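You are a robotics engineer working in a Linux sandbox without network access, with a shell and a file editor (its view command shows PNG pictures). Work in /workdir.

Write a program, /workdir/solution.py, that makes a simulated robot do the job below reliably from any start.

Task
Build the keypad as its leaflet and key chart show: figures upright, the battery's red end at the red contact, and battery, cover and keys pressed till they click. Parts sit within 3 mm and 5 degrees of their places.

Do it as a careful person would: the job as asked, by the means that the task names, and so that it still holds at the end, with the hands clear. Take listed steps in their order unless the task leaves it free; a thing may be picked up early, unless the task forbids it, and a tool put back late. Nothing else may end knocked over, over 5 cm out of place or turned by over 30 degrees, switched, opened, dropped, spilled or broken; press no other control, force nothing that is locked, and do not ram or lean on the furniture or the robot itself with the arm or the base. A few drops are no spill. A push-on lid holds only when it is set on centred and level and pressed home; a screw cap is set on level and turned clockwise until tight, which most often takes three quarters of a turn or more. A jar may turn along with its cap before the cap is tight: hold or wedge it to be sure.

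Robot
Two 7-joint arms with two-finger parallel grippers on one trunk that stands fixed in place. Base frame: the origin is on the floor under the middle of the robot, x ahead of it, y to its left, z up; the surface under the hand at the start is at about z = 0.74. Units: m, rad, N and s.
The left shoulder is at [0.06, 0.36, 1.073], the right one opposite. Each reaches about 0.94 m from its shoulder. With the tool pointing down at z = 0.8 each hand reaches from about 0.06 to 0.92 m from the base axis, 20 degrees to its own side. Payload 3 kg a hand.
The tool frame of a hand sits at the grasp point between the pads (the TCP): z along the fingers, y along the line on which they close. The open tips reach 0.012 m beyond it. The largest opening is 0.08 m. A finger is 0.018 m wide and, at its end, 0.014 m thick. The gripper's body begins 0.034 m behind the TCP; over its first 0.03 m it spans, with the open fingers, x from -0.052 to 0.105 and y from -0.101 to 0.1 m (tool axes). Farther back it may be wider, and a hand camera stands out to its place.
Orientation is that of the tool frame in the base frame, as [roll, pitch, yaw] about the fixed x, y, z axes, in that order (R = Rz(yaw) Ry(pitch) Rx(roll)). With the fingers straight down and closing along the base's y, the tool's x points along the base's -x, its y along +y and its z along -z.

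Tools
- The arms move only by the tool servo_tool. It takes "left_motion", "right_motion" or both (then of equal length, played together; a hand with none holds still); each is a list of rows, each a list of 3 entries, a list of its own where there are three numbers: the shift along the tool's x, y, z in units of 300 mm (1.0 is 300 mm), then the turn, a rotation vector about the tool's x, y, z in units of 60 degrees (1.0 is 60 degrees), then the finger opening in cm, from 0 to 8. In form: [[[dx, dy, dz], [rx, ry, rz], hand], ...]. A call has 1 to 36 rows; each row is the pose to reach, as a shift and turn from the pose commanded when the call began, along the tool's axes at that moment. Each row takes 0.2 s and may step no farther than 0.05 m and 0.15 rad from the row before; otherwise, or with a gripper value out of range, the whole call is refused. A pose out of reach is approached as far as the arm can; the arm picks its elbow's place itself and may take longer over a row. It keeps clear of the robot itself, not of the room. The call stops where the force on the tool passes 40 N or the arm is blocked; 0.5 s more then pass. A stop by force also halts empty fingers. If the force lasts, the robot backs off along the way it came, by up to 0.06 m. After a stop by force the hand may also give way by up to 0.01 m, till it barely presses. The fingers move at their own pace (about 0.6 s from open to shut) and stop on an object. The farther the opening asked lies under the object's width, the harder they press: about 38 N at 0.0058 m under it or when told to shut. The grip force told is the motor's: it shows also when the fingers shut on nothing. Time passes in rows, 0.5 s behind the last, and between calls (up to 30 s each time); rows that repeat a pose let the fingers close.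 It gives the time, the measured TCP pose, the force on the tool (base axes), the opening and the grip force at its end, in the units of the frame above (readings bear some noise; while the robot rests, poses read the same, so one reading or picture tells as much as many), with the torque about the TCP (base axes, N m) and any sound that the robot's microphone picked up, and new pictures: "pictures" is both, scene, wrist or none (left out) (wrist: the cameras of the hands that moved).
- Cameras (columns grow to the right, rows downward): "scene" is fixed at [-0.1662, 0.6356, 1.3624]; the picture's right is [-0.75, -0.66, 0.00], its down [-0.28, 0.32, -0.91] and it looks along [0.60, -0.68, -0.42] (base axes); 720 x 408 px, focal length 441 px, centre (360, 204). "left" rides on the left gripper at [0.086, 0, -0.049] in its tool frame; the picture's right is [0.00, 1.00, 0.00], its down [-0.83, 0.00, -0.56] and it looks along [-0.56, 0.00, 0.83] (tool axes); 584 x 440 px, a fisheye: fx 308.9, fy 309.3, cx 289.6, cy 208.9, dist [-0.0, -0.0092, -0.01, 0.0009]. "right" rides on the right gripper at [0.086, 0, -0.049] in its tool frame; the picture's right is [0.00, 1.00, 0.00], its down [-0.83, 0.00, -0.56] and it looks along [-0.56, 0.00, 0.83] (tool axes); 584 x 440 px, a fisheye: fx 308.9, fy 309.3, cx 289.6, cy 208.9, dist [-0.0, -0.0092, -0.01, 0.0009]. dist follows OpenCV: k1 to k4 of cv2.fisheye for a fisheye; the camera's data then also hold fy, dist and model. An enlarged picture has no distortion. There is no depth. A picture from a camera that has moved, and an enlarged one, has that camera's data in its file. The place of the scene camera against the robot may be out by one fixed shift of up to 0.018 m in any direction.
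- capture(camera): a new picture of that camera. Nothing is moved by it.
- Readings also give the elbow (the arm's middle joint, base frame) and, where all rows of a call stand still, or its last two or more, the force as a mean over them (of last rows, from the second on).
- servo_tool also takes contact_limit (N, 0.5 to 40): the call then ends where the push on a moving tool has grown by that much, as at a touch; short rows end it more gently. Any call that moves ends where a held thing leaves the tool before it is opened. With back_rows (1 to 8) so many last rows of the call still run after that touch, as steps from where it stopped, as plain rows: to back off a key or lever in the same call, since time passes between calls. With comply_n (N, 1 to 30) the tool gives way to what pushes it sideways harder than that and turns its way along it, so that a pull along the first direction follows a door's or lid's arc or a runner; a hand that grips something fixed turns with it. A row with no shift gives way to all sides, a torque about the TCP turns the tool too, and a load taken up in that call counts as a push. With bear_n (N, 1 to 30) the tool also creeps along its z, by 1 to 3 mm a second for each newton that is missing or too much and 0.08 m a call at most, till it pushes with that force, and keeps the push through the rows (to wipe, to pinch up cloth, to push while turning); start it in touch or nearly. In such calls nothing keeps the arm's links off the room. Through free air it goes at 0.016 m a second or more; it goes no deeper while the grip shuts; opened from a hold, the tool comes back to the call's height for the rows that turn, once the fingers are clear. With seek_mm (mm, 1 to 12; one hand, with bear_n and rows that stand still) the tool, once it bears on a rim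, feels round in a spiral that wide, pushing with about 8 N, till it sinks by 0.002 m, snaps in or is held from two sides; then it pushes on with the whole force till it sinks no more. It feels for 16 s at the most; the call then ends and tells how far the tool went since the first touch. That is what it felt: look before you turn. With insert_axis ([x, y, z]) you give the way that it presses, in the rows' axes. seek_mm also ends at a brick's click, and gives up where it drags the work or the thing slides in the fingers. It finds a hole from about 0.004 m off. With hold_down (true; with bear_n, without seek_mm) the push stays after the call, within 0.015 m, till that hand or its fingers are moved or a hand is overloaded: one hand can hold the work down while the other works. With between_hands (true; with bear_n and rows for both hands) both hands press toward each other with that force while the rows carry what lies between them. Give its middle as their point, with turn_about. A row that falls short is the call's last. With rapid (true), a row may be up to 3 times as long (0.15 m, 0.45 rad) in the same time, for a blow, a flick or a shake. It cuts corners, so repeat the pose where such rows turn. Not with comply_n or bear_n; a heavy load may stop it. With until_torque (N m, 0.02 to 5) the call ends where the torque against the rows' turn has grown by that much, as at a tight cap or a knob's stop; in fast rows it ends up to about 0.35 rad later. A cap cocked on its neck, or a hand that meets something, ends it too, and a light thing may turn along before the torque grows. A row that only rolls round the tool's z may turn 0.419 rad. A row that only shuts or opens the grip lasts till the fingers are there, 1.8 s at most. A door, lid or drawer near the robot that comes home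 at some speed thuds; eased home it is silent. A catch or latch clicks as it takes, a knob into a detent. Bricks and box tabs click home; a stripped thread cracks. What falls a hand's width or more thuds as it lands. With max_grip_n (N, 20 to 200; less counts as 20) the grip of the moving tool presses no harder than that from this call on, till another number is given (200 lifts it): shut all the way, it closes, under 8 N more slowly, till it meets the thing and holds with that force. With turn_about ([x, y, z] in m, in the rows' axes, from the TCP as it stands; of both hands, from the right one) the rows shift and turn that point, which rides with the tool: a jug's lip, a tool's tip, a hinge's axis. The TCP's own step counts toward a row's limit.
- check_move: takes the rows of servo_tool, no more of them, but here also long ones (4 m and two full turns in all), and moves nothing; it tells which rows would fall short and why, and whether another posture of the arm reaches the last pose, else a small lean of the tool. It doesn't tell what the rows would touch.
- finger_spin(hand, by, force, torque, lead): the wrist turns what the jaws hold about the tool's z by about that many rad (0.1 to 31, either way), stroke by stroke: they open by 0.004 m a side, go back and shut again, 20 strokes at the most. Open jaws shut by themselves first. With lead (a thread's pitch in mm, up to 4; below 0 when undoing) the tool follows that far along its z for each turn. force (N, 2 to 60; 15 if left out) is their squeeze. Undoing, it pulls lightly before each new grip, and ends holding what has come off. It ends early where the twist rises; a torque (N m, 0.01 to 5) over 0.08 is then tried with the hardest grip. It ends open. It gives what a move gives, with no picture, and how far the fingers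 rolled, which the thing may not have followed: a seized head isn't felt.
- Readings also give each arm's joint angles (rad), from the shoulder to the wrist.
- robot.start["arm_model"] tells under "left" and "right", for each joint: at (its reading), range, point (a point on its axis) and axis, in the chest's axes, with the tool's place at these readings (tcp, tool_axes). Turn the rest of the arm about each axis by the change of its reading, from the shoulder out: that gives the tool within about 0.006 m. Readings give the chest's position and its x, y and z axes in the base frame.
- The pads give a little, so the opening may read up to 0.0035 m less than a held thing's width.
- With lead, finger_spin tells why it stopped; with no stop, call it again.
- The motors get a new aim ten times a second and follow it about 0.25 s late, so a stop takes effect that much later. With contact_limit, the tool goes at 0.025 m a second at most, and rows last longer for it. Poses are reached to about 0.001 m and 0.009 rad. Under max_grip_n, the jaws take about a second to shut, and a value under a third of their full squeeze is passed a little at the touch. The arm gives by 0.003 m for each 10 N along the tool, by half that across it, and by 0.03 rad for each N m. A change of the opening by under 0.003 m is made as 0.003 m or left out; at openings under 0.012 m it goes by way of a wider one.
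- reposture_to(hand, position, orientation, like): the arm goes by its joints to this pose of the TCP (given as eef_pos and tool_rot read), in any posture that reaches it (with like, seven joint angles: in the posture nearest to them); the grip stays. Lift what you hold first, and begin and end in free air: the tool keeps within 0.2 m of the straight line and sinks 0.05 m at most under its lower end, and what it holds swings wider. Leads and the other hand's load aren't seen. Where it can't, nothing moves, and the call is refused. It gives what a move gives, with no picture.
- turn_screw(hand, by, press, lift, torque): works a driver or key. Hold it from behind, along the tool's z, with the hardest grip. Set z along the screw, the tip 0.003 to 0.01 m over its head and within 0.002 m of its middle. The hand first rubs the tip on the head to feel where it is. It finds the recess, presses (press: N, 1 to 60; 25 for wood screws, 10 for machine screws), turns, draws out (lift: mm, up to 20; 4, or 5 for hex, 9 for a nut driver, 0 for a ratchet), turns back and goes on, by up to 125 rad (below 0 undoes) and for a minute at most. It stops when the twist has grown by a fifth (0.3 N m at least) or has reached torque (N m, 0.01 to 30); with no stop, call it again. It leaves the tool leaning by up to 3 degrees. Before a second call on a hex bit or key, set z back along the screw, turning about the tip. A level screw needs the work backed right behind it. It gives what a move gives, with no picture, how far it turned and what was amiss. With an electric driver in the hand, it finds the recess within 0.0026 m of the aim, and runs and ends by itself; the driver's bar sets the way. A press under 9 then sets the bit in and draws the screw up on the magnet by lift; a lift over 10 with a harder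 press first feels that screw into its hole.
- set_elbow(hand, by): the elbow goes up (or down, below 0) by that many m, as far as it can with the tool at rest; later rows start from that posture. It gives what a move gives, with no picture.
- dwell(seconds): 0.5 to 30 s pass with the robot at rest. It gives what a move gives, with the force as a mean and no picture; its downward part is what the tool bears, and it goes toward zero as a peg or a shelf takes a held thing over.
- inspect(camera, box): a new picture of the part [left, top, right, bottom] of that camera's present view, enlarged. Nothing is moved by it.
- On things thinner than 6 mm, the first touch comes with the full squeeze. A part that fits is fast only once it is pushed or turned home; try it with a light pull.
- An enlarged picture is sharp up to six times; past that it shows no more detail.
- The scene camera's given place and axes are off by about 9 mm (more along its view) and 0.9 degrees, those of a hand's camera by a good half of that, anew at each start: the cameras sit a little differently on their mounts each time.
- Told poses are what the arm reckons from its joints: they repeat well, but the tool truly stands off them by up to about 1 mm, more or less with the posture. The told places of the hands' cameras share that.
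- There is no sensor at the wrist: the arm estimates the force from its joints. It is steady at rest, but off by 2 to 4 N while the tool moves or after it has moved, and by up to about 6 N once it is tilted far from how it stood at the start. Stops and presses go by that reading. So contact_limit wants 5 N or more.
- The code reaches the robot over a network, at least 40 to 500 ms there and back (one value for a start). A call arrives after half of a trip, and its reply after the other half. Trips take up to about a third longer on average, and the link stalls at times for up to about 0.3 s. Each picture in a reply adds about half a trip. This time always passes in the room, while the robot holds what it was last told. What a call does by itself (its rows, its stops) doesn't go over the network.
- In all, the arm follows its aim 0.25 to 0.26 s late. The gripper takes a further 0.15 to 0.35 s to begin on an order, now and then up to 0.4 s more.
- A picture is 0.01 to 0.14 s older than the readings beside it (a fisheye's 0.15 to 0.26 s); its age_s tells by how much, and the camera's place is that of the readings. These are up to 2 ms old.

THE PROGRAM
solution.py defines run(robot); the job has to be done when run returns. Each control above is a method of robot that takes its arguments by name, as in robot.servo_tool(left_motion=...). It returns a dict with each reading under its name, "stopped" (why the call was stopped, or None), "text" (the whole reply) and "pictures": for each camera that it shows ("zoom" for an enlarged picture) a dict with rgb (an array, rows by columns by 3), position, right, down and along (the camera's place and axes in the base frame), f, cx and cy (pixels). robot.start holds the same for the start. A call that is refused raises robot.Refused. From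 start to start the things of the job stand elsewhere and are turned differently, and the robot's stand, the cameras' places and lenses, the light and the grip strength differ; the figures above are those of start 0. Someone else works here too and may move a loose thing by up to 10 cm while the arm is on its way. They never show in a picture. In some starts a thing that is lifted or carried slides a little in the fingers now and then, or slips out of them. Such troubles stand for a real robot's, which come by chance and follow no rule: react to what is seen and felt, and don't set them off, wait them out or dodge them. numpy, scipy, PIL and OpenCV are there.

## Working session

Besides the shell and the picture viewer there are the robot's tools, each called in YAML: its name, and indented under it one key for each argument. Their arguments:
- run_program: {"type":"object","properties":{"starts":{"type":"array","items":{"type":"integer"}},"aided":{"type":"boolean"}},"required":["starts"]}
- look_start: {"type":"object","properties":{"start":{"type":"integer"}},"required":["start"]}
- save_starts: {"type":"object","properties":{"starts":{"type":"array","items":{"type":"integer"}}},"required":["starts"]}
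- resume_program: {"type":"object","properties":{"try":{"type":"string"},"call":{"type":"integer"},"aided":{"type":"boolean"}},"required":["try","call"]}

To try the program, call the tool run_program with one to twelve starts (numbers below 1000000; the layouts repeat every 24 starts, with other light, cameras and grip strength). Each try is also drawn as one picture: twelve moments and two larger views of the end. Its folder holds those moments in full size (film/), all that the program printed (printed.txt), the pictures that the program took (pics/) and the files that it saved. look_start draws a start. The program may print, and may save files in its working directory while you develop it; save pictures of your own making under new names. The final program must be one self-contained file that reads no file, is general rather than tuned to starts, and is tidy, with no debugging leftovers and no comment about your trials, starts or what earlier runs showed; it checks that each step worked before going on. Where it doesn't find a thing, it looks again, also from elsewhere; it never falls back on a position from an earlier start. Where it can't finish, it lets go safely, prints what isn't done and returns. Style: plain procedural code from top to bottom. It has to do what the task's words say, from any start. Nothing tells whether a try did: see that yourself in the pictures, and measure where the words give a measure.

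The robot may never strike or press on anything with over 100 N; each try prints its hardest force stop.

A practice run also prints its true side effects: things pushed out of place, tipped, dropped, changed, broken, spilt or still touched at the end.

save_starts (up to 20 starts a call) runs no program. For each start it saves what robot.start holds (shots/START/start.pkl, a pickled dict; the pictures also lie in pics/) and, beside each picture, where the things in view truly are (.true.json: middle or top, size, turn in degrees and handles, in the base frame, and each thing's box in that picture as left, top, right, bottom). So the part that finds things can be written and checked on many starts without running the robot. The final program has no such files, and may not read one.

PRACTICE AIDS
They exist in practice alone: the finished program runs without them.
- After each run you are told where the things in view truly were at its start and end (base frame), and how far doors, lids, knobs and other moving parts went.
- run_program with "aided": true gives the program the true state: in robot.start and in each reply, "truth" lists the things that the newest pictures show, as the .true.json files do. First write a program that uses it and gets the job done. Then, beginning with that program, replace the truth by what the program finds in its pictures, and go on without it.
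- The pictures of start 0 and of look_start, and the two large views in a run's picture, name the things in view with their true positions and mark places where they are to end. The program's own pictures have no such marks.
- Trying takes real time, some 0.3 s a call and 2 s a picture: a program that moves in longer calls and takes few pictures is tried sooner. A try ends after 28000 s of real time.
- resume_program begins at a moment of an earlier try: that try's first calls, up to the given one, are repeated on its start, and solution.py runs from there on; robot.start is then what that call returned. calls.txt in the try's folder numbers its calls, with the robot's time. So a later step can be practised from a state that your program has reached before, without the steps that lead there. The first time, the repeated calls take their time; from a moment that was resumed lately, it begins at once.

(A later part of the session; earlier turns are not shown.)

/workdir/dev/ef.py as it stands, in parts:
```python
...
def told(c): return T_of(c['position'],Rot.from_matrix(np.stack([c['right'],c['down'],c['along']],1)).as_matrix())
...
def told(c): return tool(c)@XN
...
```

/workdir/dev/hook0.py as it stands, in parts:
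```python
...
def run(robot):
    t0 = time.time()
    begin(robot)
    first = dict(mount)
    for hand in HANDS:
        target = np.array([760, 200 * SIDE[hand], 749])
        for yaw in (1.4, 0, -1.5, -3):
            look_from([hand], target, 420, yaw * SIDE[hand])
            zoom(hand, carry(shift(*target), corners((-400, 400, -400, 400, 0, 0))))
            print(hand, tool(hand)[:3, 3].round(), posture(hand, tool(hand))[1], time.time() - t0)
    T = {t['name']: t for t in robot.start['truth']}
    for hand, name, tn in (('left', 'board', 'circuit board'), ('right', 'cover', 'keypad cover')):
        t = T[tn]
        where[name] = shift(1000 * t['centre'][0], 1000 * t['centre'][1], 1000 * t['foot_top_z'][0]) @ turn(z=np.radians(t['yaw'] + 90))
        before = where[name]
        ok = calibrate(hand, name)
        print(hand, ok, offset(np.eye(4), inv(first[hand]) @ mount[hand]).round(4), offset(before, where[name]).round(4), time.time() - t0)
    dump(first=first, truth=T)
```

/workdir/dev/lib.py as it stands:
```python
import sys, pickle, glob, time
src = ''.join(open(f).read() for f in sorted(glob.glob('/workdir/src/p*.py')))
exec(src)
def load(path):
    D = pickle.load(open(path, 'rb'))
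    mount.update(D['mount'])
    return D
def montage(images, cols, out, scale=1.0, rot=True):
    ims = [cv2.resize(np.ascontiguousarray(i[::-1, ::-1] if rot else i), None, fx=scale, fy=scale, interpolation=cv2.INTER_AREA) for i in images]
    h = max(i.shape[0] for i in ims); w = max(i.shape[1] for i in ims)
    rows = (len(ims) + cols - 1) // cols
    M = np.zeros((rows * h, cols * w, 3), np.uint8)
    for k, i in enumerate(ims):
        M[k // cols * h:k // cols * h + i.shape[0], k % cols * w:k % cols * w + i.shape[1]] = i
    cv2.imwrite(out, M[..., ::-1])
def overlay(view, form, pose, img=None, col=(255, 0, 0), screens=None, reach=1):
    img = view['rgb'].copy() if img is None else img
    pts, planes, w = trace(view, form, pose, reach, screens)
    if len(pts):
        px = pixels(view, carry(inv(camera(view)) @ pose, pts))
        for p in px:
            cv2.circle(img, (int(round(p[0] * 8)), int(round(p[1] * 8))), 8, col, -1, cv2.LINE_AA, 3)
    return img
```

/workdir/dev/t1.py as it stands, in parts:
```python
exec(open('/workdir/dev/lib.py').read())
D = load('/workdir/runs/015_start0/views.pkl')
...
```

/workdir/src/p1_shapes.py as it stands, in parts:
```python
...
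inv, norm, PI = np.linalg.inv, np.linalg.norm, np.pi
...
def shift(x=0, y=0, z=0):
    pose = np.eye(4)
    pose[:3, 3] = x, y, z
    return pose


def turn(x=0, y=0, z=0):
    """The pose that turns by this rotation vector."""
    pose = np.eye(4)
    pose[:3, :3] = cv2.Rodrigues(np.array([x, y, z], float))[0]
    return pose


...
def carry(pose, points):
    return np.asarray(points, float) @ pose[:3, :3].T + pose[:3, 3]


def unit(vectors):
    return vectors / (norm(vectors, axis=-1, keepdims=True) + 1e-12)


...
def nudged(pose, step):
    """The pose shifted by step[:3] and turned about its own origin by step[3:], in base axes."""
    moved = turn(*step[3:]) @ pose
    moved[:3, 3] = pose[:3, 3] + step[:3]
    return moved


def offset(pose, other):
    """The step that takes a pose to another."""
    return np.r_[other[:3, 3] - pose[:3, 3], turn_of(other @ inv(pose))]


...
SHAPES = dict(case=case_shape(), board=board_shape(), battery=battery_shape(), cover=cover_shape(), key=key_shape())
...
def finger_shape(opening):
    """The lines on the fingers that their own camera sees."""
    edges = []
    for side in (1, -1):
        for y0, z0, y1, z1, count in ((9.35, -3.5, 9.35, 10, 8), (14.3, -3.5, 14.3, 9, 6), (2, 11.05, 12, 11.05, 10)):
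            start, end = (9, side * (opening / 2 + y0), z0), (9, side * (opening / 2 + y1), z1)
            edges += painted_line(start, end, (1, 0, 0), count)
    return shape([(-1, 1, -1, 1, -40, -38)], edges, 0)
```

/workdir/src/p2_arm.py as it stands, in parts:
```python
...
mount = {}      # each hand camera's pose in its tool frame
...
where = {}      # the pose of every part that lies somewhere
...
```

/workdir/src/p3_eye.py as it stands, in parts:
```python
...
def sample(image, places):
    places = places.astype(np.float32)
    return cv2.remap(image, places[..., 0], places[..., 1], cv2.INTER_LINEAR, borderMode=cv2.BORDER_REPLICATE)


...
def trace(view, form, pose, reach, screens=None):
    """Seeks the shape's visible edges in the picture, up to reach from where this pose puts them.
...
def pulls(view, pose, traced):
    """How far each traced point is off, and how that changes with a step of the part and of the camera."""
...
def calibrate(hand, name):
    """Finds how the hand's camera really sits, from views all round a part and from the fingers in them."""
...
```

View /workdir/dev/m.png

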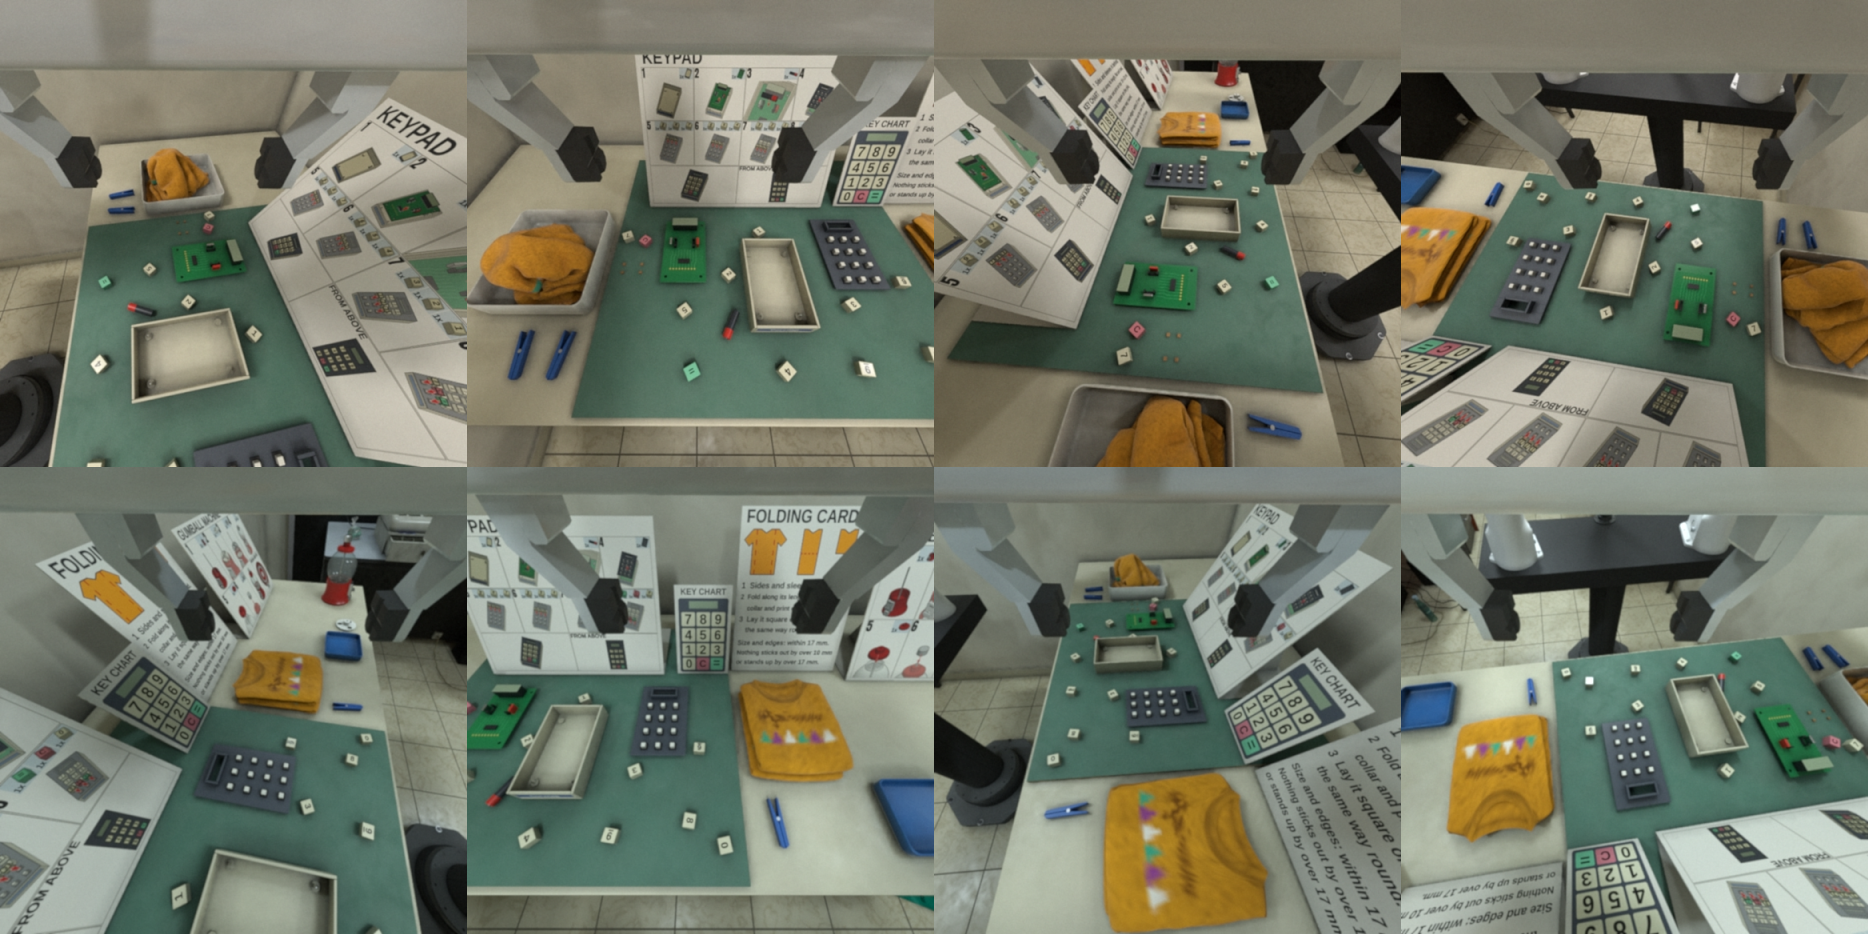

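View /workdir/dev/m2.png

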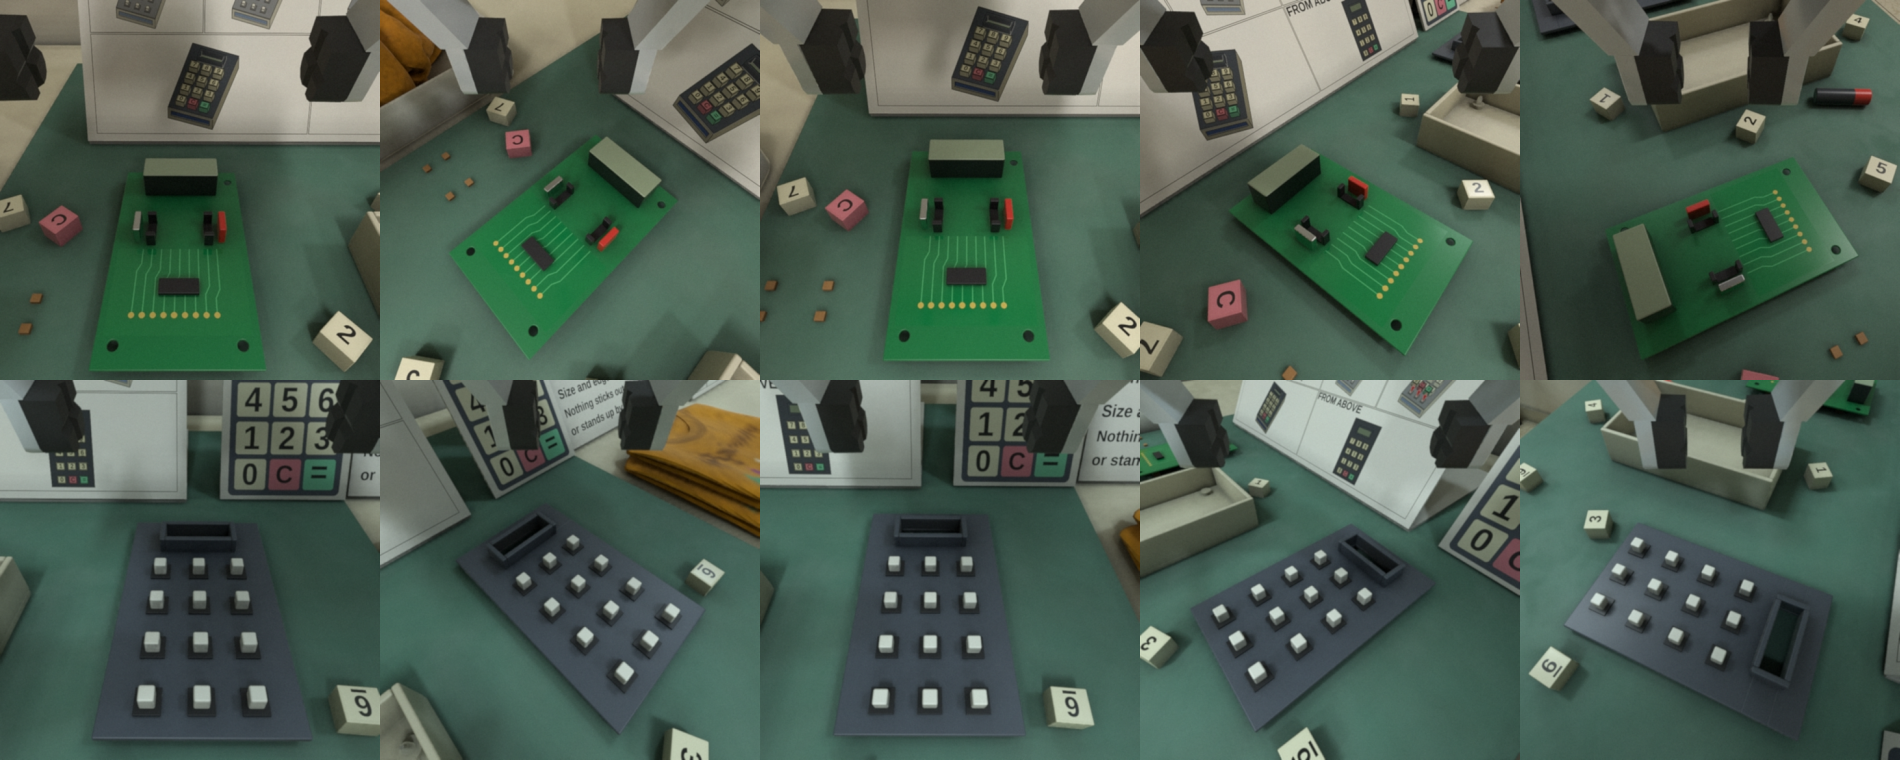

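```bash
cd /workdir; ls runs/015_start0/pics | head; cat runs/015_start0/pics/$(ls runs/015_start0/pics | grep json | sed -n 12p); echo; cat runs/015_start0/printed.txt; cat start0/pics/000_left.json; grep -n "def " dev/ef.py dev/ef2.py dev/vis.py
```

```text
000_left.json
000_left.png
000_right.json
000_right.png
000_scene.json
000_scene.png
004_zoom.json
004_zoom.png
006_zoom.json
006_zoom.png
{"position": [0.6864, 0.2258, 0.9302], "right": [0.0028, 1.0, -0.0047], "down": [0.6982, 0.0014, 0.7159], "along": [0.7159, -0.0053, -0.6982], "f": 492.0, "cx": 294.4, "cy": 283.5, "age_s": 0.192}
left [ 743.  104. 1077.] 2.5434686598824072 5.606460809707642
left [ 663.  200. 1078.] 1.0438968734991168 9.17568039894104
left [ 754.  297. 1077.] -0.621921819827234 13.413450479507446
left [ 789.  204. 1091.] -2.0035384442230955 17.88865613937378
right [ 745. -105. 1077.] -2.543406417942445 27.328538179397583
right [ 664. -199. 1077.] -1.045356334430115 31.471027374267578
right [ 752. -297. 1077.] 0.6208113326920408 36.23214840888977
right [ 789. -205. 1090.] 2.0088676462322823 41.77323770523071
left True [-4.7745e+00  2.5732e+00  1.7407e+00  4.4000e-03 -1.0000e-03 -1.1000e-03] [-1.0550e-01  3.0000e-02 -2.0412e+00 -1.7000e-03  5.0000e-04  7.0000e-04] 68.49263334274292
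right True [ 5.0881e+00 -6.5184e+00  1.7958e+00 -1.4900e-02 -4.0000e-04 -5.0000e-04] [-2.850e-02 -2.220e-02 -3.844e-01  2.100e-03 -2.900e-03 -3.000e-04] 92.47154235839844
{"position": [0.5371, 0.2876, 1.0973], "right": [-0.0014, 1.0, -0.0014], "down": [0.8263, 0.002, 0.5632], "along": [0.5632, -0.0004, -0.8263], "f": 308.9, "cx": 289.6, "cy": 208.9, "fy": 309.3, "dist": [-0.0, -0.0092, -0.01, 0.0009], "model": "fisheye", "age_s": 0.205}dev/ef.py:5:def T_of(p,R):
dev/ef.py:7:def exp6(v): return T_of(v[:3],Rot.from_rotvec(v[3:6]).as_matrix())
dev/ef.py:8:def tf(T,P): return np.asarray(P)@T[:3,:3].T+T[:3,3]
dev/ef.py:10:def told(c): return T_of(c['position'],Rot.from_matrix(np.stack([c['right'],c['down'],c['along']],1)).as_matrix())
dev/ef.py:11:def pix(c,Pc): return np.stack([c['cx']+c['f']*Pc[...,0]/Pc[...,2],c['cy']+c['f']*Pc[...,1]/Pc[...,2]],-1)-0.5
dev/ef.py:12:def seg(a,b,n,m=0.12):
dev/ef.py:15:def rect(x0,x1,y0,y1,z,nx,ny,m=0.12):
dev/ef.py:17:def posts(x0,x1,y0,y1,z0,z1,n): return np.vstack([seg((x,y,z0),(x,y,z1),n,0.25) for x in(x0,x1) for y in(y0,y1)])
dev/ef.py:18:def circ(x,y,z,r,n):
dev/ef.py:21:def hidden(P,eye,boxes,shrink=0.0003):
dev/ef.py:27:def prep(c):
dev/ef.py:29:def match(c,Tco,E,boxes,L):
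dev/ef.py:43:def joint(views,model,par,free,objT,dX,Ls,sig=(0.0003,0.0007),fitX=True):
dev/ef.py:46:    def un(x):
dev/ef.py:53:        def res(x,split=False):
dev/ef.py:67:def ortho(c,Tco,o,eu,ev,ur,vr,res):
dev/ef.py:73:def overlay(c,Tco,E,B):
dev/ef.py:78:def views(pat): return [prep(pickle.load(open(f,'rb'))) for f in sorted(glob.glob(pat),key=lambda s:(len(s),s))]
dev/ef.py:80:def tool(c):
dev/ef.py:83:def told(c): return tool(c)@XN
dev/ef2.py:2:def box_edges(box, r, step, crease=False, skip=''):
dev/ef2.py:17:def painted(E,n=(0,0,1)):
dev/ef2.py:19:def seen(E,eye):
dev/ef2.py:27:def joint2(groups,model,par,free,dX,Ls,sig=(0.0003,0.0012),fitX=True,tilt=0.002):
dev/ef2.py:31:    def un(x):
dev/ef2.py:36:    def mod(p):
dev/ef2.py:45:        def res(x,split=False):
dev/ef2.py:60:def overlay2(c,T,E,B):
dev/ef2.py:62:def shrunk(b,r): return list(np.array(b,float)+np.tile([r,-r],3)*0.45)
dev/vis.py:2:def load(path):
dev/vis.py:5:def project(c,P):
dev/vis.py:13:def plane(c,o,eu,ev,ur,vr,res):
dev/vis.py:18:def grid(im,ur,vr,res,step=0.01):
dev/vis.py:25:def save(n,im): cv2.imwrite(n,im[:,:,::-1])
```

```bash
cd /workdir; cat > dev/t2.py <<'EOF'
exec(open('/workdir/dev/lib.py').read())
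np.set_printoptions(precision=2, suppress=True, linewidth=200)
def bundle(hand, name, views, first, pose, fw=0, sig=(0.3, 0.0012), reaches=(3,2,1.2,0.8,0.8), fscale=False, verbose=True):
    form = SHAPES[name]; n = len(views)
    views = [dict(v) for v in views]; told = [v['tool'] for v in views]; f0=[v['f'] for v in views]
    dev = np.zeros((n, 6))
    for reach in reaches:
        for it in range(3):
            if it == 0:
                tr = [trace(v, form, pose, reach, None) for v in views]
                tips = [trace(v, finger_shape(v['opening']), v['tool'], max(reach,1)) for v in views]
            N = 12 + 6 * n
            H = np.zeros((N, N)); g = np.zeros(N); meds = []; fm = []
            for k, v in enumerate(views):
                e, w, bp, bc = pulls(v, pose, tr[k])
                J = np.zeros((len(e), N)); J[:, :6] = bp; J[:, 6:12] = bc
                # tool deviation (base axes about TCP): moving the tool by d == moving the part by -d
                pts = carry(pose, tr[k][0]); nrm = bp[:, :3]
                J[:, 12 + 6 * k:18 + 6 * k] = -np.c_[nrm, np.cross(pts - v['tool'][:3, 3], nrm)]
                s = reach / 4
                ww = w / (1 + (e / s) ** 2) / (2 * s) ** 2
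                H += (J.T * ww) @ J; g += (J.T * ww) @ e; meds.append(np.median(abs(e)))
                e, w, bp, bc = pulls(v, v['tool'], tips[k]); fm.append(np.median(abs(e)) if len(e) else 0)
                J = np.zeros((len(e), N)); J[:, 6:12] = bc
                ww = fw * w / (1 + (e / s) ** 2) / (2 * s) ** 2
                H += (J.T * ww) @ J; g += (J.T * ww) @ e
            S = np.r_[[50, 50, 50, 1, 1, 1, 5, 5, 5, .01, .01, .01], np.tile(np.repeat(sig, 3), n)] ** -2.0
            x = np.r_[np.zeros(6), offset(np.eye(4), inv(first) @ mount[hand]), dev.ravel()]
            st = -np.linalg.solve(H + np.diag(S), g + S * x)
            pose = nudged(pose, st[:6]); mount[hand] = mount[hand] @ nudged(np.eye(4), st[6:12]); dev += st[12:].reshape(n, 6)
            for k, v in enumerate(views): v['tool'] = nudged(told[k], dev[k])
    C = np.sqrt(np.diag(inv(H + np.diag(S))))
    o = offset(np.eye(4), inv(first) @ mount[hand]); o[3:] *= 180 / PI; C[9:12] *= 180 / PI
    if verbose: print(hand, 'fw', fw, 'sig', sig, 'mount', o, '+-', C[6:12], 'pose', pose[:3, 3], 'med', np.array(meds), 'fing', np.array(fm))
    return pose, views, dev
if __name__ == '__main__':
  for s in (0, 1, 20):
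    D = load(f'/workdir/runs/015_start{s}/views.pkl')
    print('start', s, len(D['views']), [ (t['centre'], t['foot_top_z']) for n, t in D['truth'].items() if n in ('circuit board', 'keypad cover')])
    for hand, name in (('left', 'board'), ('right', 'cover')):
        vs = [v for v in D['views'][8:] if v['hand'] == hand]
        for fw, sig in ((0, (0.01, 0.00001)), (0, (0.3, 0.0012)), (1, (0.3, 0.0012)), (4, (0.3, 0.0012))):
            mount.update(D['mount'])
            pose, vv, dev = bundle(hand, name, vs, D['first'][hand], D['where'][name], fw, sig)
        print(dev * (1, 1, 1, 1000, 1000, 1000))
EOF
python3 dev/t2.py
```

```text
start 0 18 [([0.816, 0.225, 0.77], [0.759, 0.782]), ([0.815, -0.115, 0.76], [0.749, 0.771])]
left fw 0 sig (0.01, 1e-05) mount [-4.31  2.54  1.02  0.14 -0.21  0.11] +- [0.67 0.47 0.24 0.11 0.22 0.31] pose [815.83 225.03 757.64] med [0.12 0.13 0.12 0.14 0.1 ] fing [0.22 0.21 0.21 0.21 0.28]
left fw 0 sig (0.3, 0.0012) mount [-4.7   2.79  0.78  0.15 -0.09 -0.  ] +- [0.81 0.91 1.13 0.12 0.27 0.39] pose [815.86 225.01 757.97] med [0.11 0.09 0.09 0.09 0.09] fing [0.54 0.14 0.15 0.25 0.28]
left fw 1 sig (0.3, 0.0012) mount [-4.77  2.55  1.75  0.24 -0.06 -0.07] +- [0.23 0.14 0.12 0.08 0.1  0.09] pose [815.97 224.98 756.87] med [0.11 0.08 0.09 0.09 0.08] fing [0.06 0.04 0.04 0.06 0.07]
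left fw 4 sig (0.3, 0.0012) mount [-4.81  2.57  1.78  0.25 -0.04 -0.07] +- [0.16 0.12 0.07 0.07 0.08 0.04] pose [815.99 224.99 756.85] med [0.11 0.09 0.09 0.09 0.09] fing [0.05 0.05 0.04 0.05 0.07]
[[-0.05 -0.01  0.02 -0.   -0.    0.12]
 [ 0.09 -0.14 -0.16 -0.19 -0.14  0.28]
 [ 0.08 -0.03  0.14 -0.04 -0.19 -0.26]
 [-0.14  0.27  0.13  0.27  0.15 -0.19]
 [ 0.03 -0.08 -0.13 -0.11  0.08  0.07]]
right fw 0 sig (0.01, 1e-05) mount [ 3.95 -5.43  0.58 -0.8   0.36 -0.52] +- [0.67 0.51 0.33 0.11 0.22 0.25] pose [ 814.92 -114.98  750.03] med [0.1  0.1  0.14 0.18 0.15] fing [0.14 0.24 0.14 0.15 0.22]
right fw 0 sig (0.3, 0.0012) mount [ 4.2  -5.    0.36 -0.73  0.27 -0.32] +- [0.92 1.2  1.44 0.11 0.3  0.37] pose [ 814.89 -114.96  750.37] med [0.07 0.09 0.08 0.07 0.1 ] fing [0.29 0.21 0.27 0.23 0.29]
right fw 1 sig (0.3, 0.0012) mount [ 5.03 -6.46  1.79 -0.82  0.01 -0.03] +- [0.26 0.14 0.11 0.08 0.11 0.09] pose [ 814.97 -114.99  748.53] med [0.07 0.09 0.09 0.07 0.11] fing [0.06 0.07 0.07 0.04 0.05]
right fw 4 sig (0.3, 0.0012) mount [ 4.98 -6.46  1.78 -0.81  0.04 -0.03] +- [0.17 0.12 0.07 0.08 0.08 0.05] pose [ 814.94 -114.95  748.51] med [0.08 0.1  0.09 0.06 0.11] fing [0.06 0.07 0.06 0.05 0.04]
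[[-0.04  0.03  0.02  0.18 -0.03  0.02]
 [ 0.   -0.1   0.03 -0.19  0.39  0.06]
 [-0.06 -0.01 -0.19  0.07  0.18  0.19]
 [ 0.14 -0.16  0.04 -0.19 -0.87 -0.52]
 [-0.04  0.24  0.1   0.1   0.34  0.14]]
start 1 18 [([0.866, 0.325, 0.77], [0.759, 0.782]), ([0.868, -0.058, 0.76], [0.749, 0.771])]
left fw 0 sig (0.01, 1e-05) mount [ 0.94  1.85 -2.03  0.03 -0.03  0.54] +- [0.67 0.47 0.2  0.12 0.22 0.33] pose [866.27 323.25 758.77] med [0.18 0.11 0.14 0.13 0.1 ] fing [0.35 0.28 0.27 0.3  0.19]
left fw 0 sig (0.3, 0.0012) mount [ 0.62  2.1  -2.08  0.09  0.1   0.28] +- [0.76 0.82 1.02 0.12 0.25 0.37] pose [866.29 323.25 758.79] med [0.1  0.09 0.1  0.08 0.1 ] fing [0.16 0.14 0.2  0.12 0.11]
left fw 1 sig (0.3, 0.0012) mount [ 0.88  1.26 -1.07  0.05  0.06  0.38] +- [0.23 0.14 0.11 0.08 0.1  0.08] pose [866.45 323.4  757.59] med [0.11 0.09 0.1  0.08 0.09] fing [0.04 0.05 0.05 0.05 0.05]
left fw 4 sig (0.3, 0.0012) mount [ 0.81  1.26 -1.07  0.05  0.1   0.37] +- [0.17 0.12 0.07 0.07 0.08 0.04] pose [866.46 323.45 757.59] med [0.11 0.08 0.1  0.08 0.1 ] fing [0.03 0.05 0.05 0.05 0.05]
[[-0.1   0.1  -0.06  0.34  0.26 -0.26]
 [ 0.15 -0.12  0.06 -0.31 -0.24 -0.05]
 [ 0.11 -0.13  0.11 -0.48 -0.29  0.33]
 [ 0.04  0.14  0.07  0.36 -0.17 -0.19]
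 [-0.2   0.01 -0.18 -0.02  0.46  0.29]]
right fw 0 sig (0.01, 1e-05) mount [ 2.25  6.62 -0.64  0.27  0.09  0.16] +- [0.44 0.35 0.18 0.09 0.16 0.25] pose [867.14 -58.41 749.48] med [0.13 0.17 0.11 0.11 0.12] fing [0.35 0.33 0.39 0.39 0.33]
right fw 0 sig (0.3, 0.0012) mount [ 2.05  6.04 -0.26  0.17  0.13  0.25] +- [0.56 0.6  0.76 0.1  0.19 0.3 ] pose [867.22 -58.44 749.07] med [0.09 0.1  0.08 0.1  0.05] fing [0.24 0.15 0.23 0.25 0.18]
right fw 1 sig (0.3, 0.0012) mount [ 2.28  4.65  1.83  0.13 -0.02  0.5 ] +- [0.2  0.12 0.11 0.07 0.09 0.08] pose [867.93 -58.38 746.76] med [0.1  0.09 0.08 0.09 0.06] fing [0.04 0.06 0.06 0.03 0.03]
right fw 4 sig (0.3, 0.0012) mount [ 2.28  4.66  1.85  0.14 -0.01  0.51] +- [0.14 0.1  0.06 0.06 0.07 0.04] pose [867.93 -58.4  746.73] med [0.09 0.09 0.09 0.08 0.06] fing [0.04 0.05 0.05 0.03 0.04]
[[ 0.07  0.2  -0.08  0.59 -0.23 -0.14]
 [-0.03 -0.14  0.2  -0.17  0.03  0.13]
 [ 0.1   0.03  0.07  0.23 -0.22  0.32]
 [ 0.18 -0.5  -0.27 -1.33 -0.21 -0.14]
 [-0.31  0.41  0.09  0.47  0.58 -0.4 ]]
start 20 18 [([0.816, 0.025, 0.77], [0.759, 0.782]), ([0.793, -0.361, 0.76], [0.749, 0.771])]
left fw 0 sig (0.01, 1e-05) mount [ 0.43  0.87 -6.86  0.1  -0.21  0.57] +- [0.48 0.37 0.15 0.1  0.16 0.28] pose [816.1   24.85 758.67] med [0.11 0.11 0.11 0.12 0.13] fing [0.23 0.34 0.18 0.29 0.31]
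left fw 0 sig (0.3, 0.0012) mount [-0.06  1.02 -6.68  0.16 -0.03  0.25] +- [0.61 0.6  0.79 0.11 0.2  0.35] pose [816.17  24.82 758.45] med [0.11 0.08 0.1  0.07 0.12] fing [0.23 0.33 0.21 0.23 0.29]
left fw 1 sig (0.3, 0.0012) mount [-0.57  0.47 -5.65  0.16  0.11  0.16] +- [0.22 0.13 0.11 0.07 0.09 0.08] pose [816.35  24.74 757.33] med [0.11 0.08 0.11 0.07 0.13] fing [0.05 0.11 0.04 0.1  0.03]
left fw 4 sig (0.3, 0.0012) mount [-0.63  0.49 -5.63  0.17  0.14  0.15] +- [0.16 0.11 0.07 0.06 0.07 0.04] pose [816.36  24.75 757.31] med [0.11 0.07 0.1  0.07 0.12] fing [0.05 0.12 0.05 0.1  0.03]
[[-0.19 -0.1  -0.09 -0.22  0.23 -0.32]
 [ 0.07 -0.15  0.1  -0.25 -0.12 -0.03]
 [ 0.04  0.16  0.03  0.19 -0.32  0.21]
 [ 0.09  0.26  0.02  0.56 -0.02  0.32]
 [-0.02 -0.16 -0.05 -0.33  0.29 -0.23]]
right fw 0 sig (0.01, 1e-05) mount [ 3.7   0.09 -2.61 -0.29  0.82 -0.2 ] +- [0.48 0.38 0.21 0.1  0.15 0.21] pose [ 792.87 -360.8   748.73] med [0.18 0.09 0.17 0.06 0.07] fing [0.61 0.46 0.36 0.25 0.45]
right fw 0 sig (0.3, 0.0012) mount [ 4.33  0.1  -2.34 -0.25  0.6   0.1 ] +- [0.69 0.72 0.93 0.11 0.23 0.33] pose [ 792.86 -360.8   748.39] med [0.07 0.08 0.06 0.05 0.06] fing [0.4  0.37 0.37 0.34 0.37]
right fw 1 sig (0.3, 0.0012) mount [ 4.66 -0.35 -1.72 -0.25  0.54 -0.01] +- [0.23 0.14 0.11 0.08 0.1  0.08] pose [ 792.86 -360.76  747.65] med [0.08 0.08 0.07 0.05 0.06] fing [0.04 0.06 0.07 0.03 0.03]
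right fw 4 sig (0.3, 0.0012) mount [ 4.74 -0.36 -1.72 -0.25  0.5  -0.  ] +- [0.16 0.12 0.07 0.07 0.08 0.04] pose [ 792.86 -360.8   747.64] med [0.08 0.09 0.06 0.05 0.07] fing [0.05 0.07 0.08 0.03 0.03]
[[-0.03  0.12  0.04  0.11 -0.48  0.58]
 [-0.02  0.01  0.09  0.39  0.06 -0.22]
 [ 0.18 -0.17  0.04 -0.36 -0.24 -0.1 ]
 [-0.09 -0.09 -0.13 -0.    0.42 -0.27]
 [-0.03  0.14 -0.04 -0.16  0.26  0.1 ]]
```

```bash
cd /workdir; python3 - <<'EOF'
import re
s=open('src/p1_shapes.py').read()
s=s.replace("((9.35, -3.5, 9.35, 10, 8), (14.3, -3.5, 14.3, 9, 6), (2, 11.05, 12, 11.05, 10))","((9.35, -5, 9.35, 8.5, 8), (14.3, -5, 14.3, 7.5, 6), (2, 9.6, 12, 9.6, 10))")
open('src/p1_shapes.py','w').write(s)
EOF
cat > dev/t3.py <<'EOF'
exec(open('/workdir/dev/lib.py').read())
np.set_printoptions(precision=2, suppress=True, linewidth=200)
_bf = best_fit
def best_fit(*a, **k):
    r = _bf(*a, **k); print('   score %.2f' % r[1], r[0][:3, 3]); return r
ims=[]
for s in (0, 1, 20):
    D = load(f'/workdir/runs/015_start{s}/views.pkl')
    mount.update(D['first']); where.clear()
    for hand, name, tn in (('left', 'board', 'circuit board'), ('right', 'cover', 'keypad cover')):
        vs = [v for v in D['views'][8:] if v['hand'] == hand]; q = list(vs)
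        t = D['truth'][tn]
        where[name] = before = shift(1000 * t['centre'][0], 1000 * t['centre'][1], 1000 * t['foot_top_z'][0]) @ turn(z=np.radians(t['yaw'] + 90))
        look_from = lambda *a, **k: None
        zoom = lambda *a: q.pop(0)
        tool = lambda h: np.eye(4)
        t0=time.time()
        ok = calibrate(hand, name)
        o = offset(np.eye(4), inv(D['first'][hand]) @ mount[hand]); o[3:] *= 180/PI
        print(s, hand, ok, o, offset(before, where[name]), time.time()-t0)
        v = vs[-1]
        im = overlay(v, SHAPES[name], where[name]); ims.append(overlay(v, finger_shape(v['opening']), v['tool'], im))
montage(ims, 3, '/workdir/dev/m.png', 1)
EOF
python3 dev/t3.py
```

```text
   score 0.70 [813.72 230.   756.79]
   score 0.81 [810.69 226.99 757.68]
   score 0.79 [815.68 225.66 758.35]
   score 0.76 [816.28 225.22 757.96]
   score 0.73 [815.93 225.45 756.92]
0 left True [-4.74  3.48  0.57  0.31 -0.07 -0.05] [-0.19  0.03 -0.84 -0.   -0.    0.  ] 0.38847804069519043
   score 0.74 [ 815.89 -120.14  752.43]
   score 0.77 [ 812.22 -119.34  752.3 ]
   score 0.74 [ 815.53 -115.49  754.29]
   score 0.88 [ 814.52 -114.71  748.49]
   score 0.67 [ 815.28 -115.    749.2 ]
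0 right True [ 5.03 -5.7   0.63 -0.86  0.   -0.04] [-0.09  0.03  0.93  0.   -0.    0.  ] 0.4012901782989502
   score 0.76 [866.68 321.9  756.13]
   score 0.80 [867.21 322.62 755.88]
   score 0.78 [865.58 323.1  755.63]
   score 0.80 [866.12 323.41 759.69]
   score 0.78 [866.43 322.87 759.94]
1 left True [ 1.06  2.1  -2.27  0.06 -0.04  0.4 ] [ 0.24 -1.77 -0.02 -0.   -0.   -0.  ] 0.376025915145874
   score 0.68 [863.59 -61.26 745.17]
   score 0.76 [871.65 -54.6  746.92]
   score 0.79 [867.85 -58.82 746.13]
   score 0.82 [867.17 -58.08 748.53]
   score 0.84 [867.16 -58.2  749.57]
1 right True [2.27 5.47 0.59 0.13 0.   0.53] [-0.49 -0.43 -0.7   0.    0.    0.  ] 0.4062495231628418
   score 0.78 [820.73  24.96 753.62]
   score 0.86 [819.94  26.03 752.83]
   score 0.73 [819.09  22.58 754.23]
   score 0.82 [816.23  24.77 759.06]
   score 0.73 [816.18  24.65 759.32]
20 left True [-0.61  1.41 -6.87  0.24  0.13  0.16] [ 0.11 -0.16 -0.29 -0.    0.   -0.  ] 0.3757359981536865
   score 0.67 [ 793.46 -367.56  746.18]
   score 0.84 [ 788.41 -365.67  745.73]
   score 0.82 [ 792.93 -360.67  747.83]
   score 0.87 [ 793.12 -360.99  748.2 ]
   score 0.84 [ 792.91 -360.88  748.45]
20 right True [ 4.69  0.51 -2.92 -0.22  0.52 -0.03] [-0.12  0.17  0.02  0.   -0.    0.  ] 0.40189337730407715
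```

View /workdir/dev/m.png

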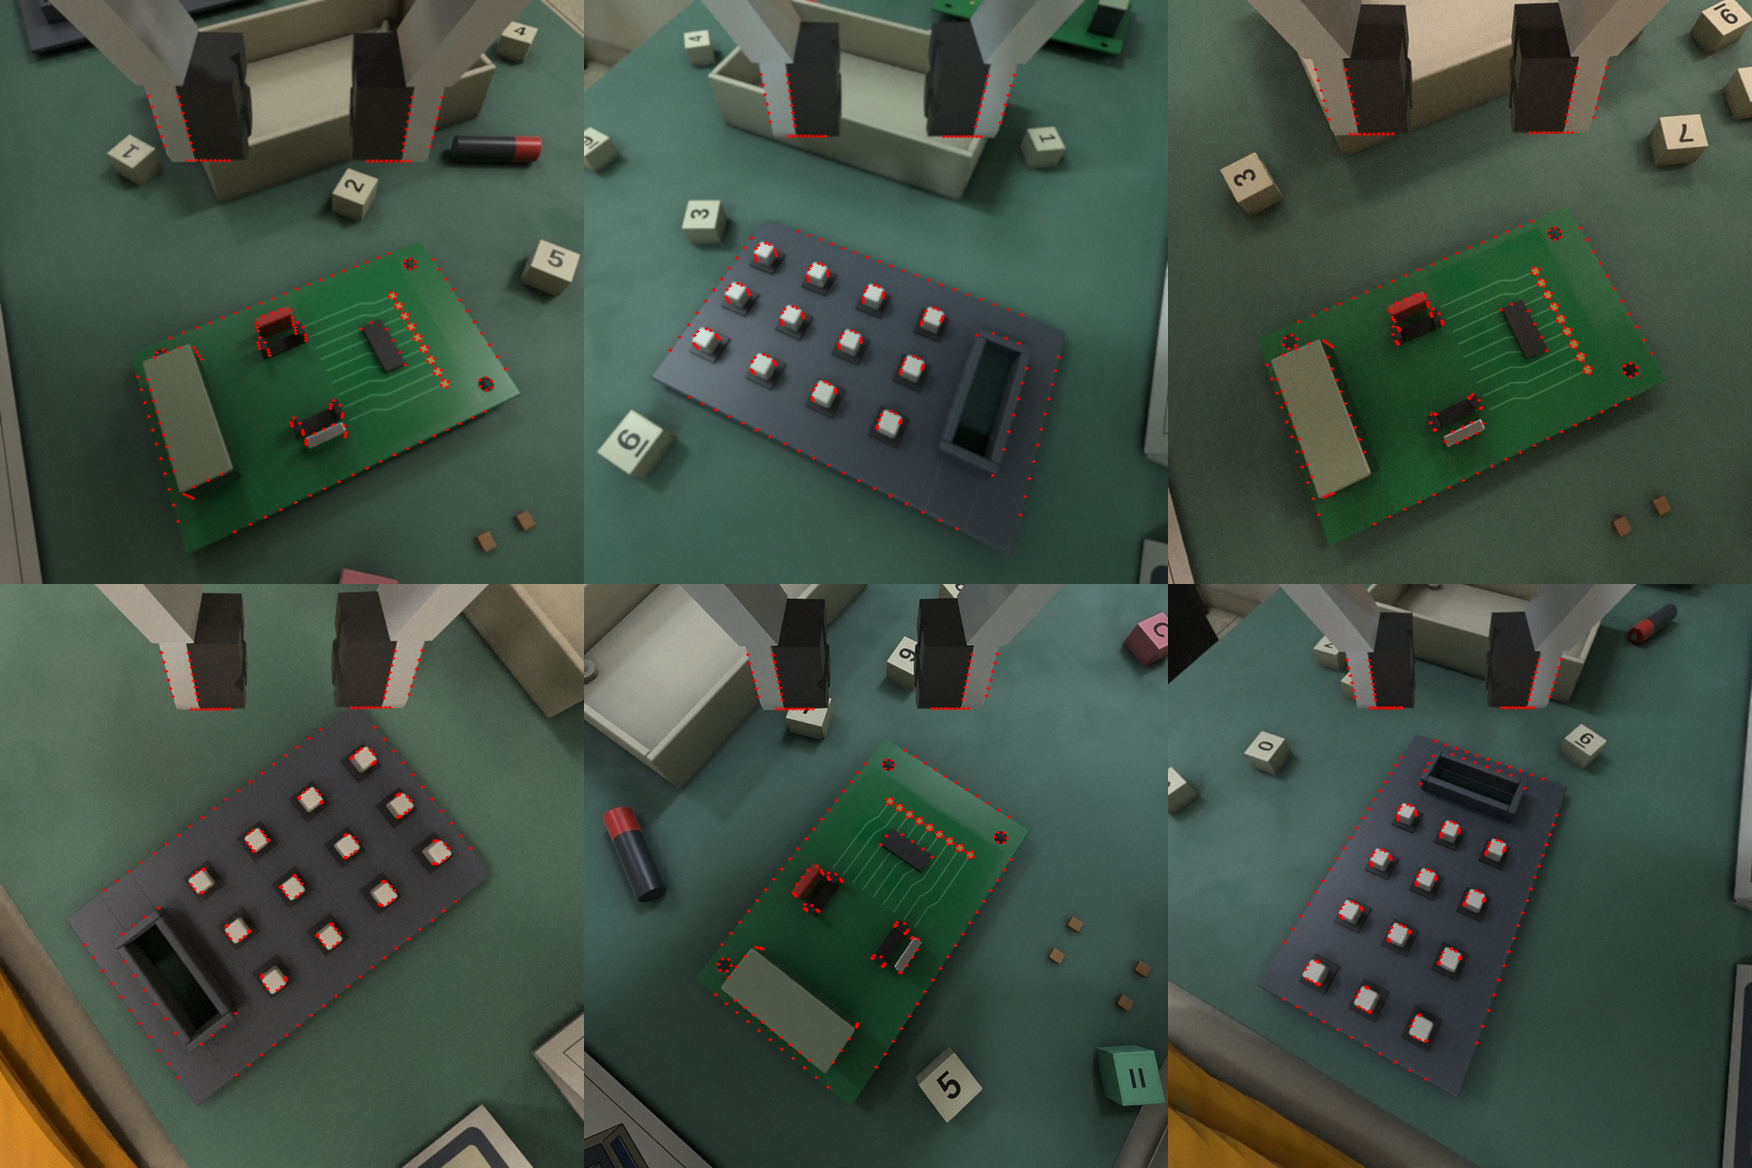

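```bash
cd /workdir; cat > dev/t4.py <<'EOF'
exec(open('/workdir/dev/lib.py').read())
import json
ims=[]
for s in range(24):
    st = pickle.load(open(f'/workdir/shots/{s}/start.pkl','rb'))
    T = {t['name']: t for t in (lambda j: j if isinstance(j, list) else j['things'])(json.load(open(glob.glob(f'/workdir/shots/{s}/pics/*scene*.true.json')[0])))}
    c = np.array(T['keypad case']['centre'])*1000
    best=None
    for cam in ('right','left','scene'):
        p = st['pictures'][cam]
        u,v = np.meshgrid(np.linspace(110,-110,150), np.linspace(230,-20,170))
        P = np.stack([c[0]+207+v*np.cos(1.0), c[1]-215+u, 749+v*np.sin(1.0)],-1)
        X = (P-1000*np.array(p['position']))@np.c_[p['right'],p['down'],p['along']]
        if cam=='scene': px = p['f']*X[...,:2]/X[...,2:]+(p['cx'],p['cy'])
        else: px = p['f']*np.arctan2(norm(X[...,:2],axis=-1),X[...,2])[...,None]*unit(X[...,:2])+(p['cx'],p['cy'])
        if cam=='right': ims.append(sample(p['rgb'],px))
montage(ims, 8, '/workdir/dev/m.png', 1.4, rot=False)
EOF
python3 dev/t4.py
```

```text
Traceback (most recent call last):
  File "/workdir/dev/t4.py", line 7, in <module>
    c = np.array(T['keypad case']['centre'])*1000
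                 ~^^^^^^^^^^^^^^^
KeyError: 'keypad case'
```

View /workdir/dev/m.png

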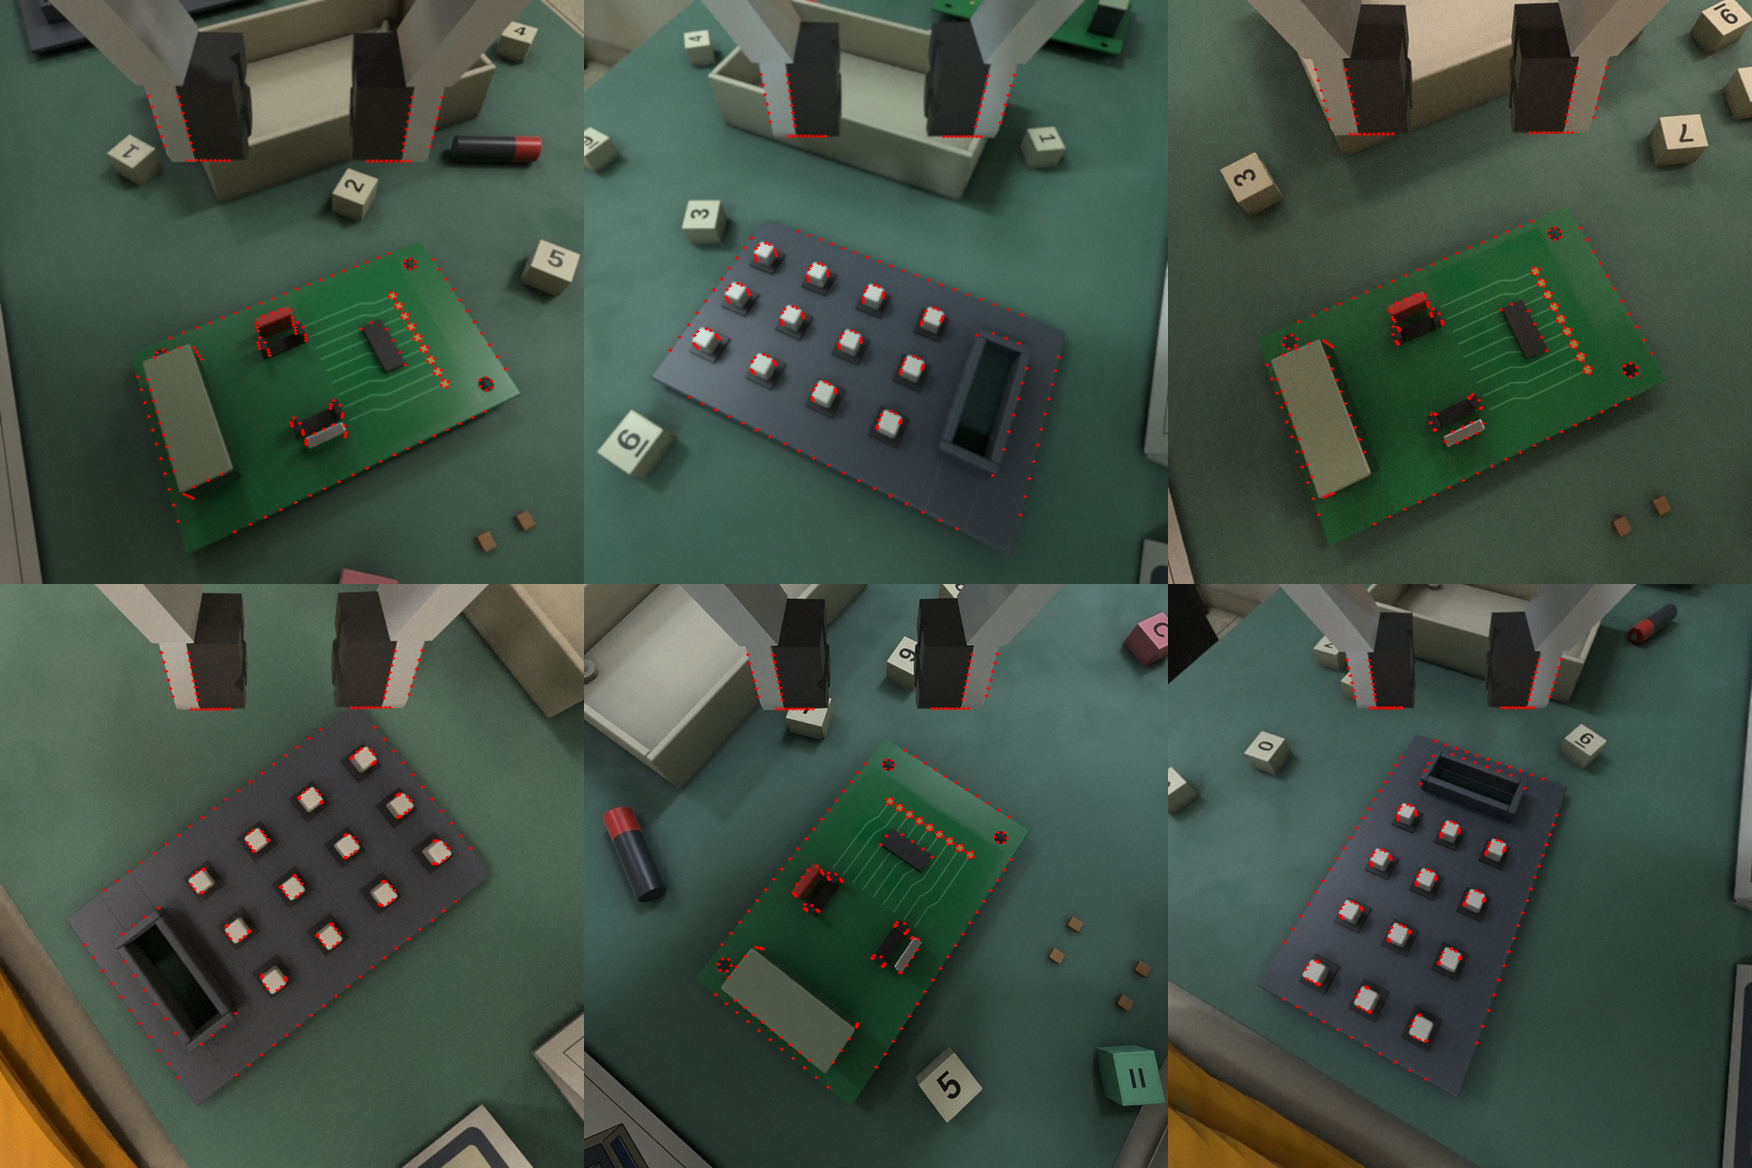

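```bash
cd /workdir; cat >> dev/lib.py <<'EOF'
import json
TN = {'circuit board':'board','battery cell':'battery','keypad cover':'cover','keypad case':'case'}
TN.update({w+' key cap':k for w,k in zip('zero one two three four five six seven eight nine clear total'.split(),'0123456789C=')})
def truth_of(s):
    T = {}
    for f in glob.glob(f'/workdir/shots/{s}/pics/*.true.json'):
        j = json.load(open(f))
        for t in (j if isinstance(j, list) else j['things']): T[t['name']] = t
    return T
EOF
python3 - <<'EOF'
import re
s=open('/workdir/dev/t4.py').read()
s=re.sub(r"    T = \{t\['name'\].*\n","    T = truth_of(s)\n",s)
s=s.replace("if cam=='right': ims.append","if cam!='left': ims.append")
s=s.replace("montage(ims, 8, '/workdir/dev/m.png', 1.4","montage(ims, 12, '/workdir/dev/m.png', 1.05")
open('/workdir/dev/t4.py','w').write(s)
EOF
python3 dev/t4.py
```

```text
Traceback (most recent call last):
  File "/workdir/dev/t4.py", line 7, in <module>
    c = np.array(T['keypad case']['centre'])*1000
                 ~^^^^^^^^^^^^^^^
KeyError: 'keypad case'
```

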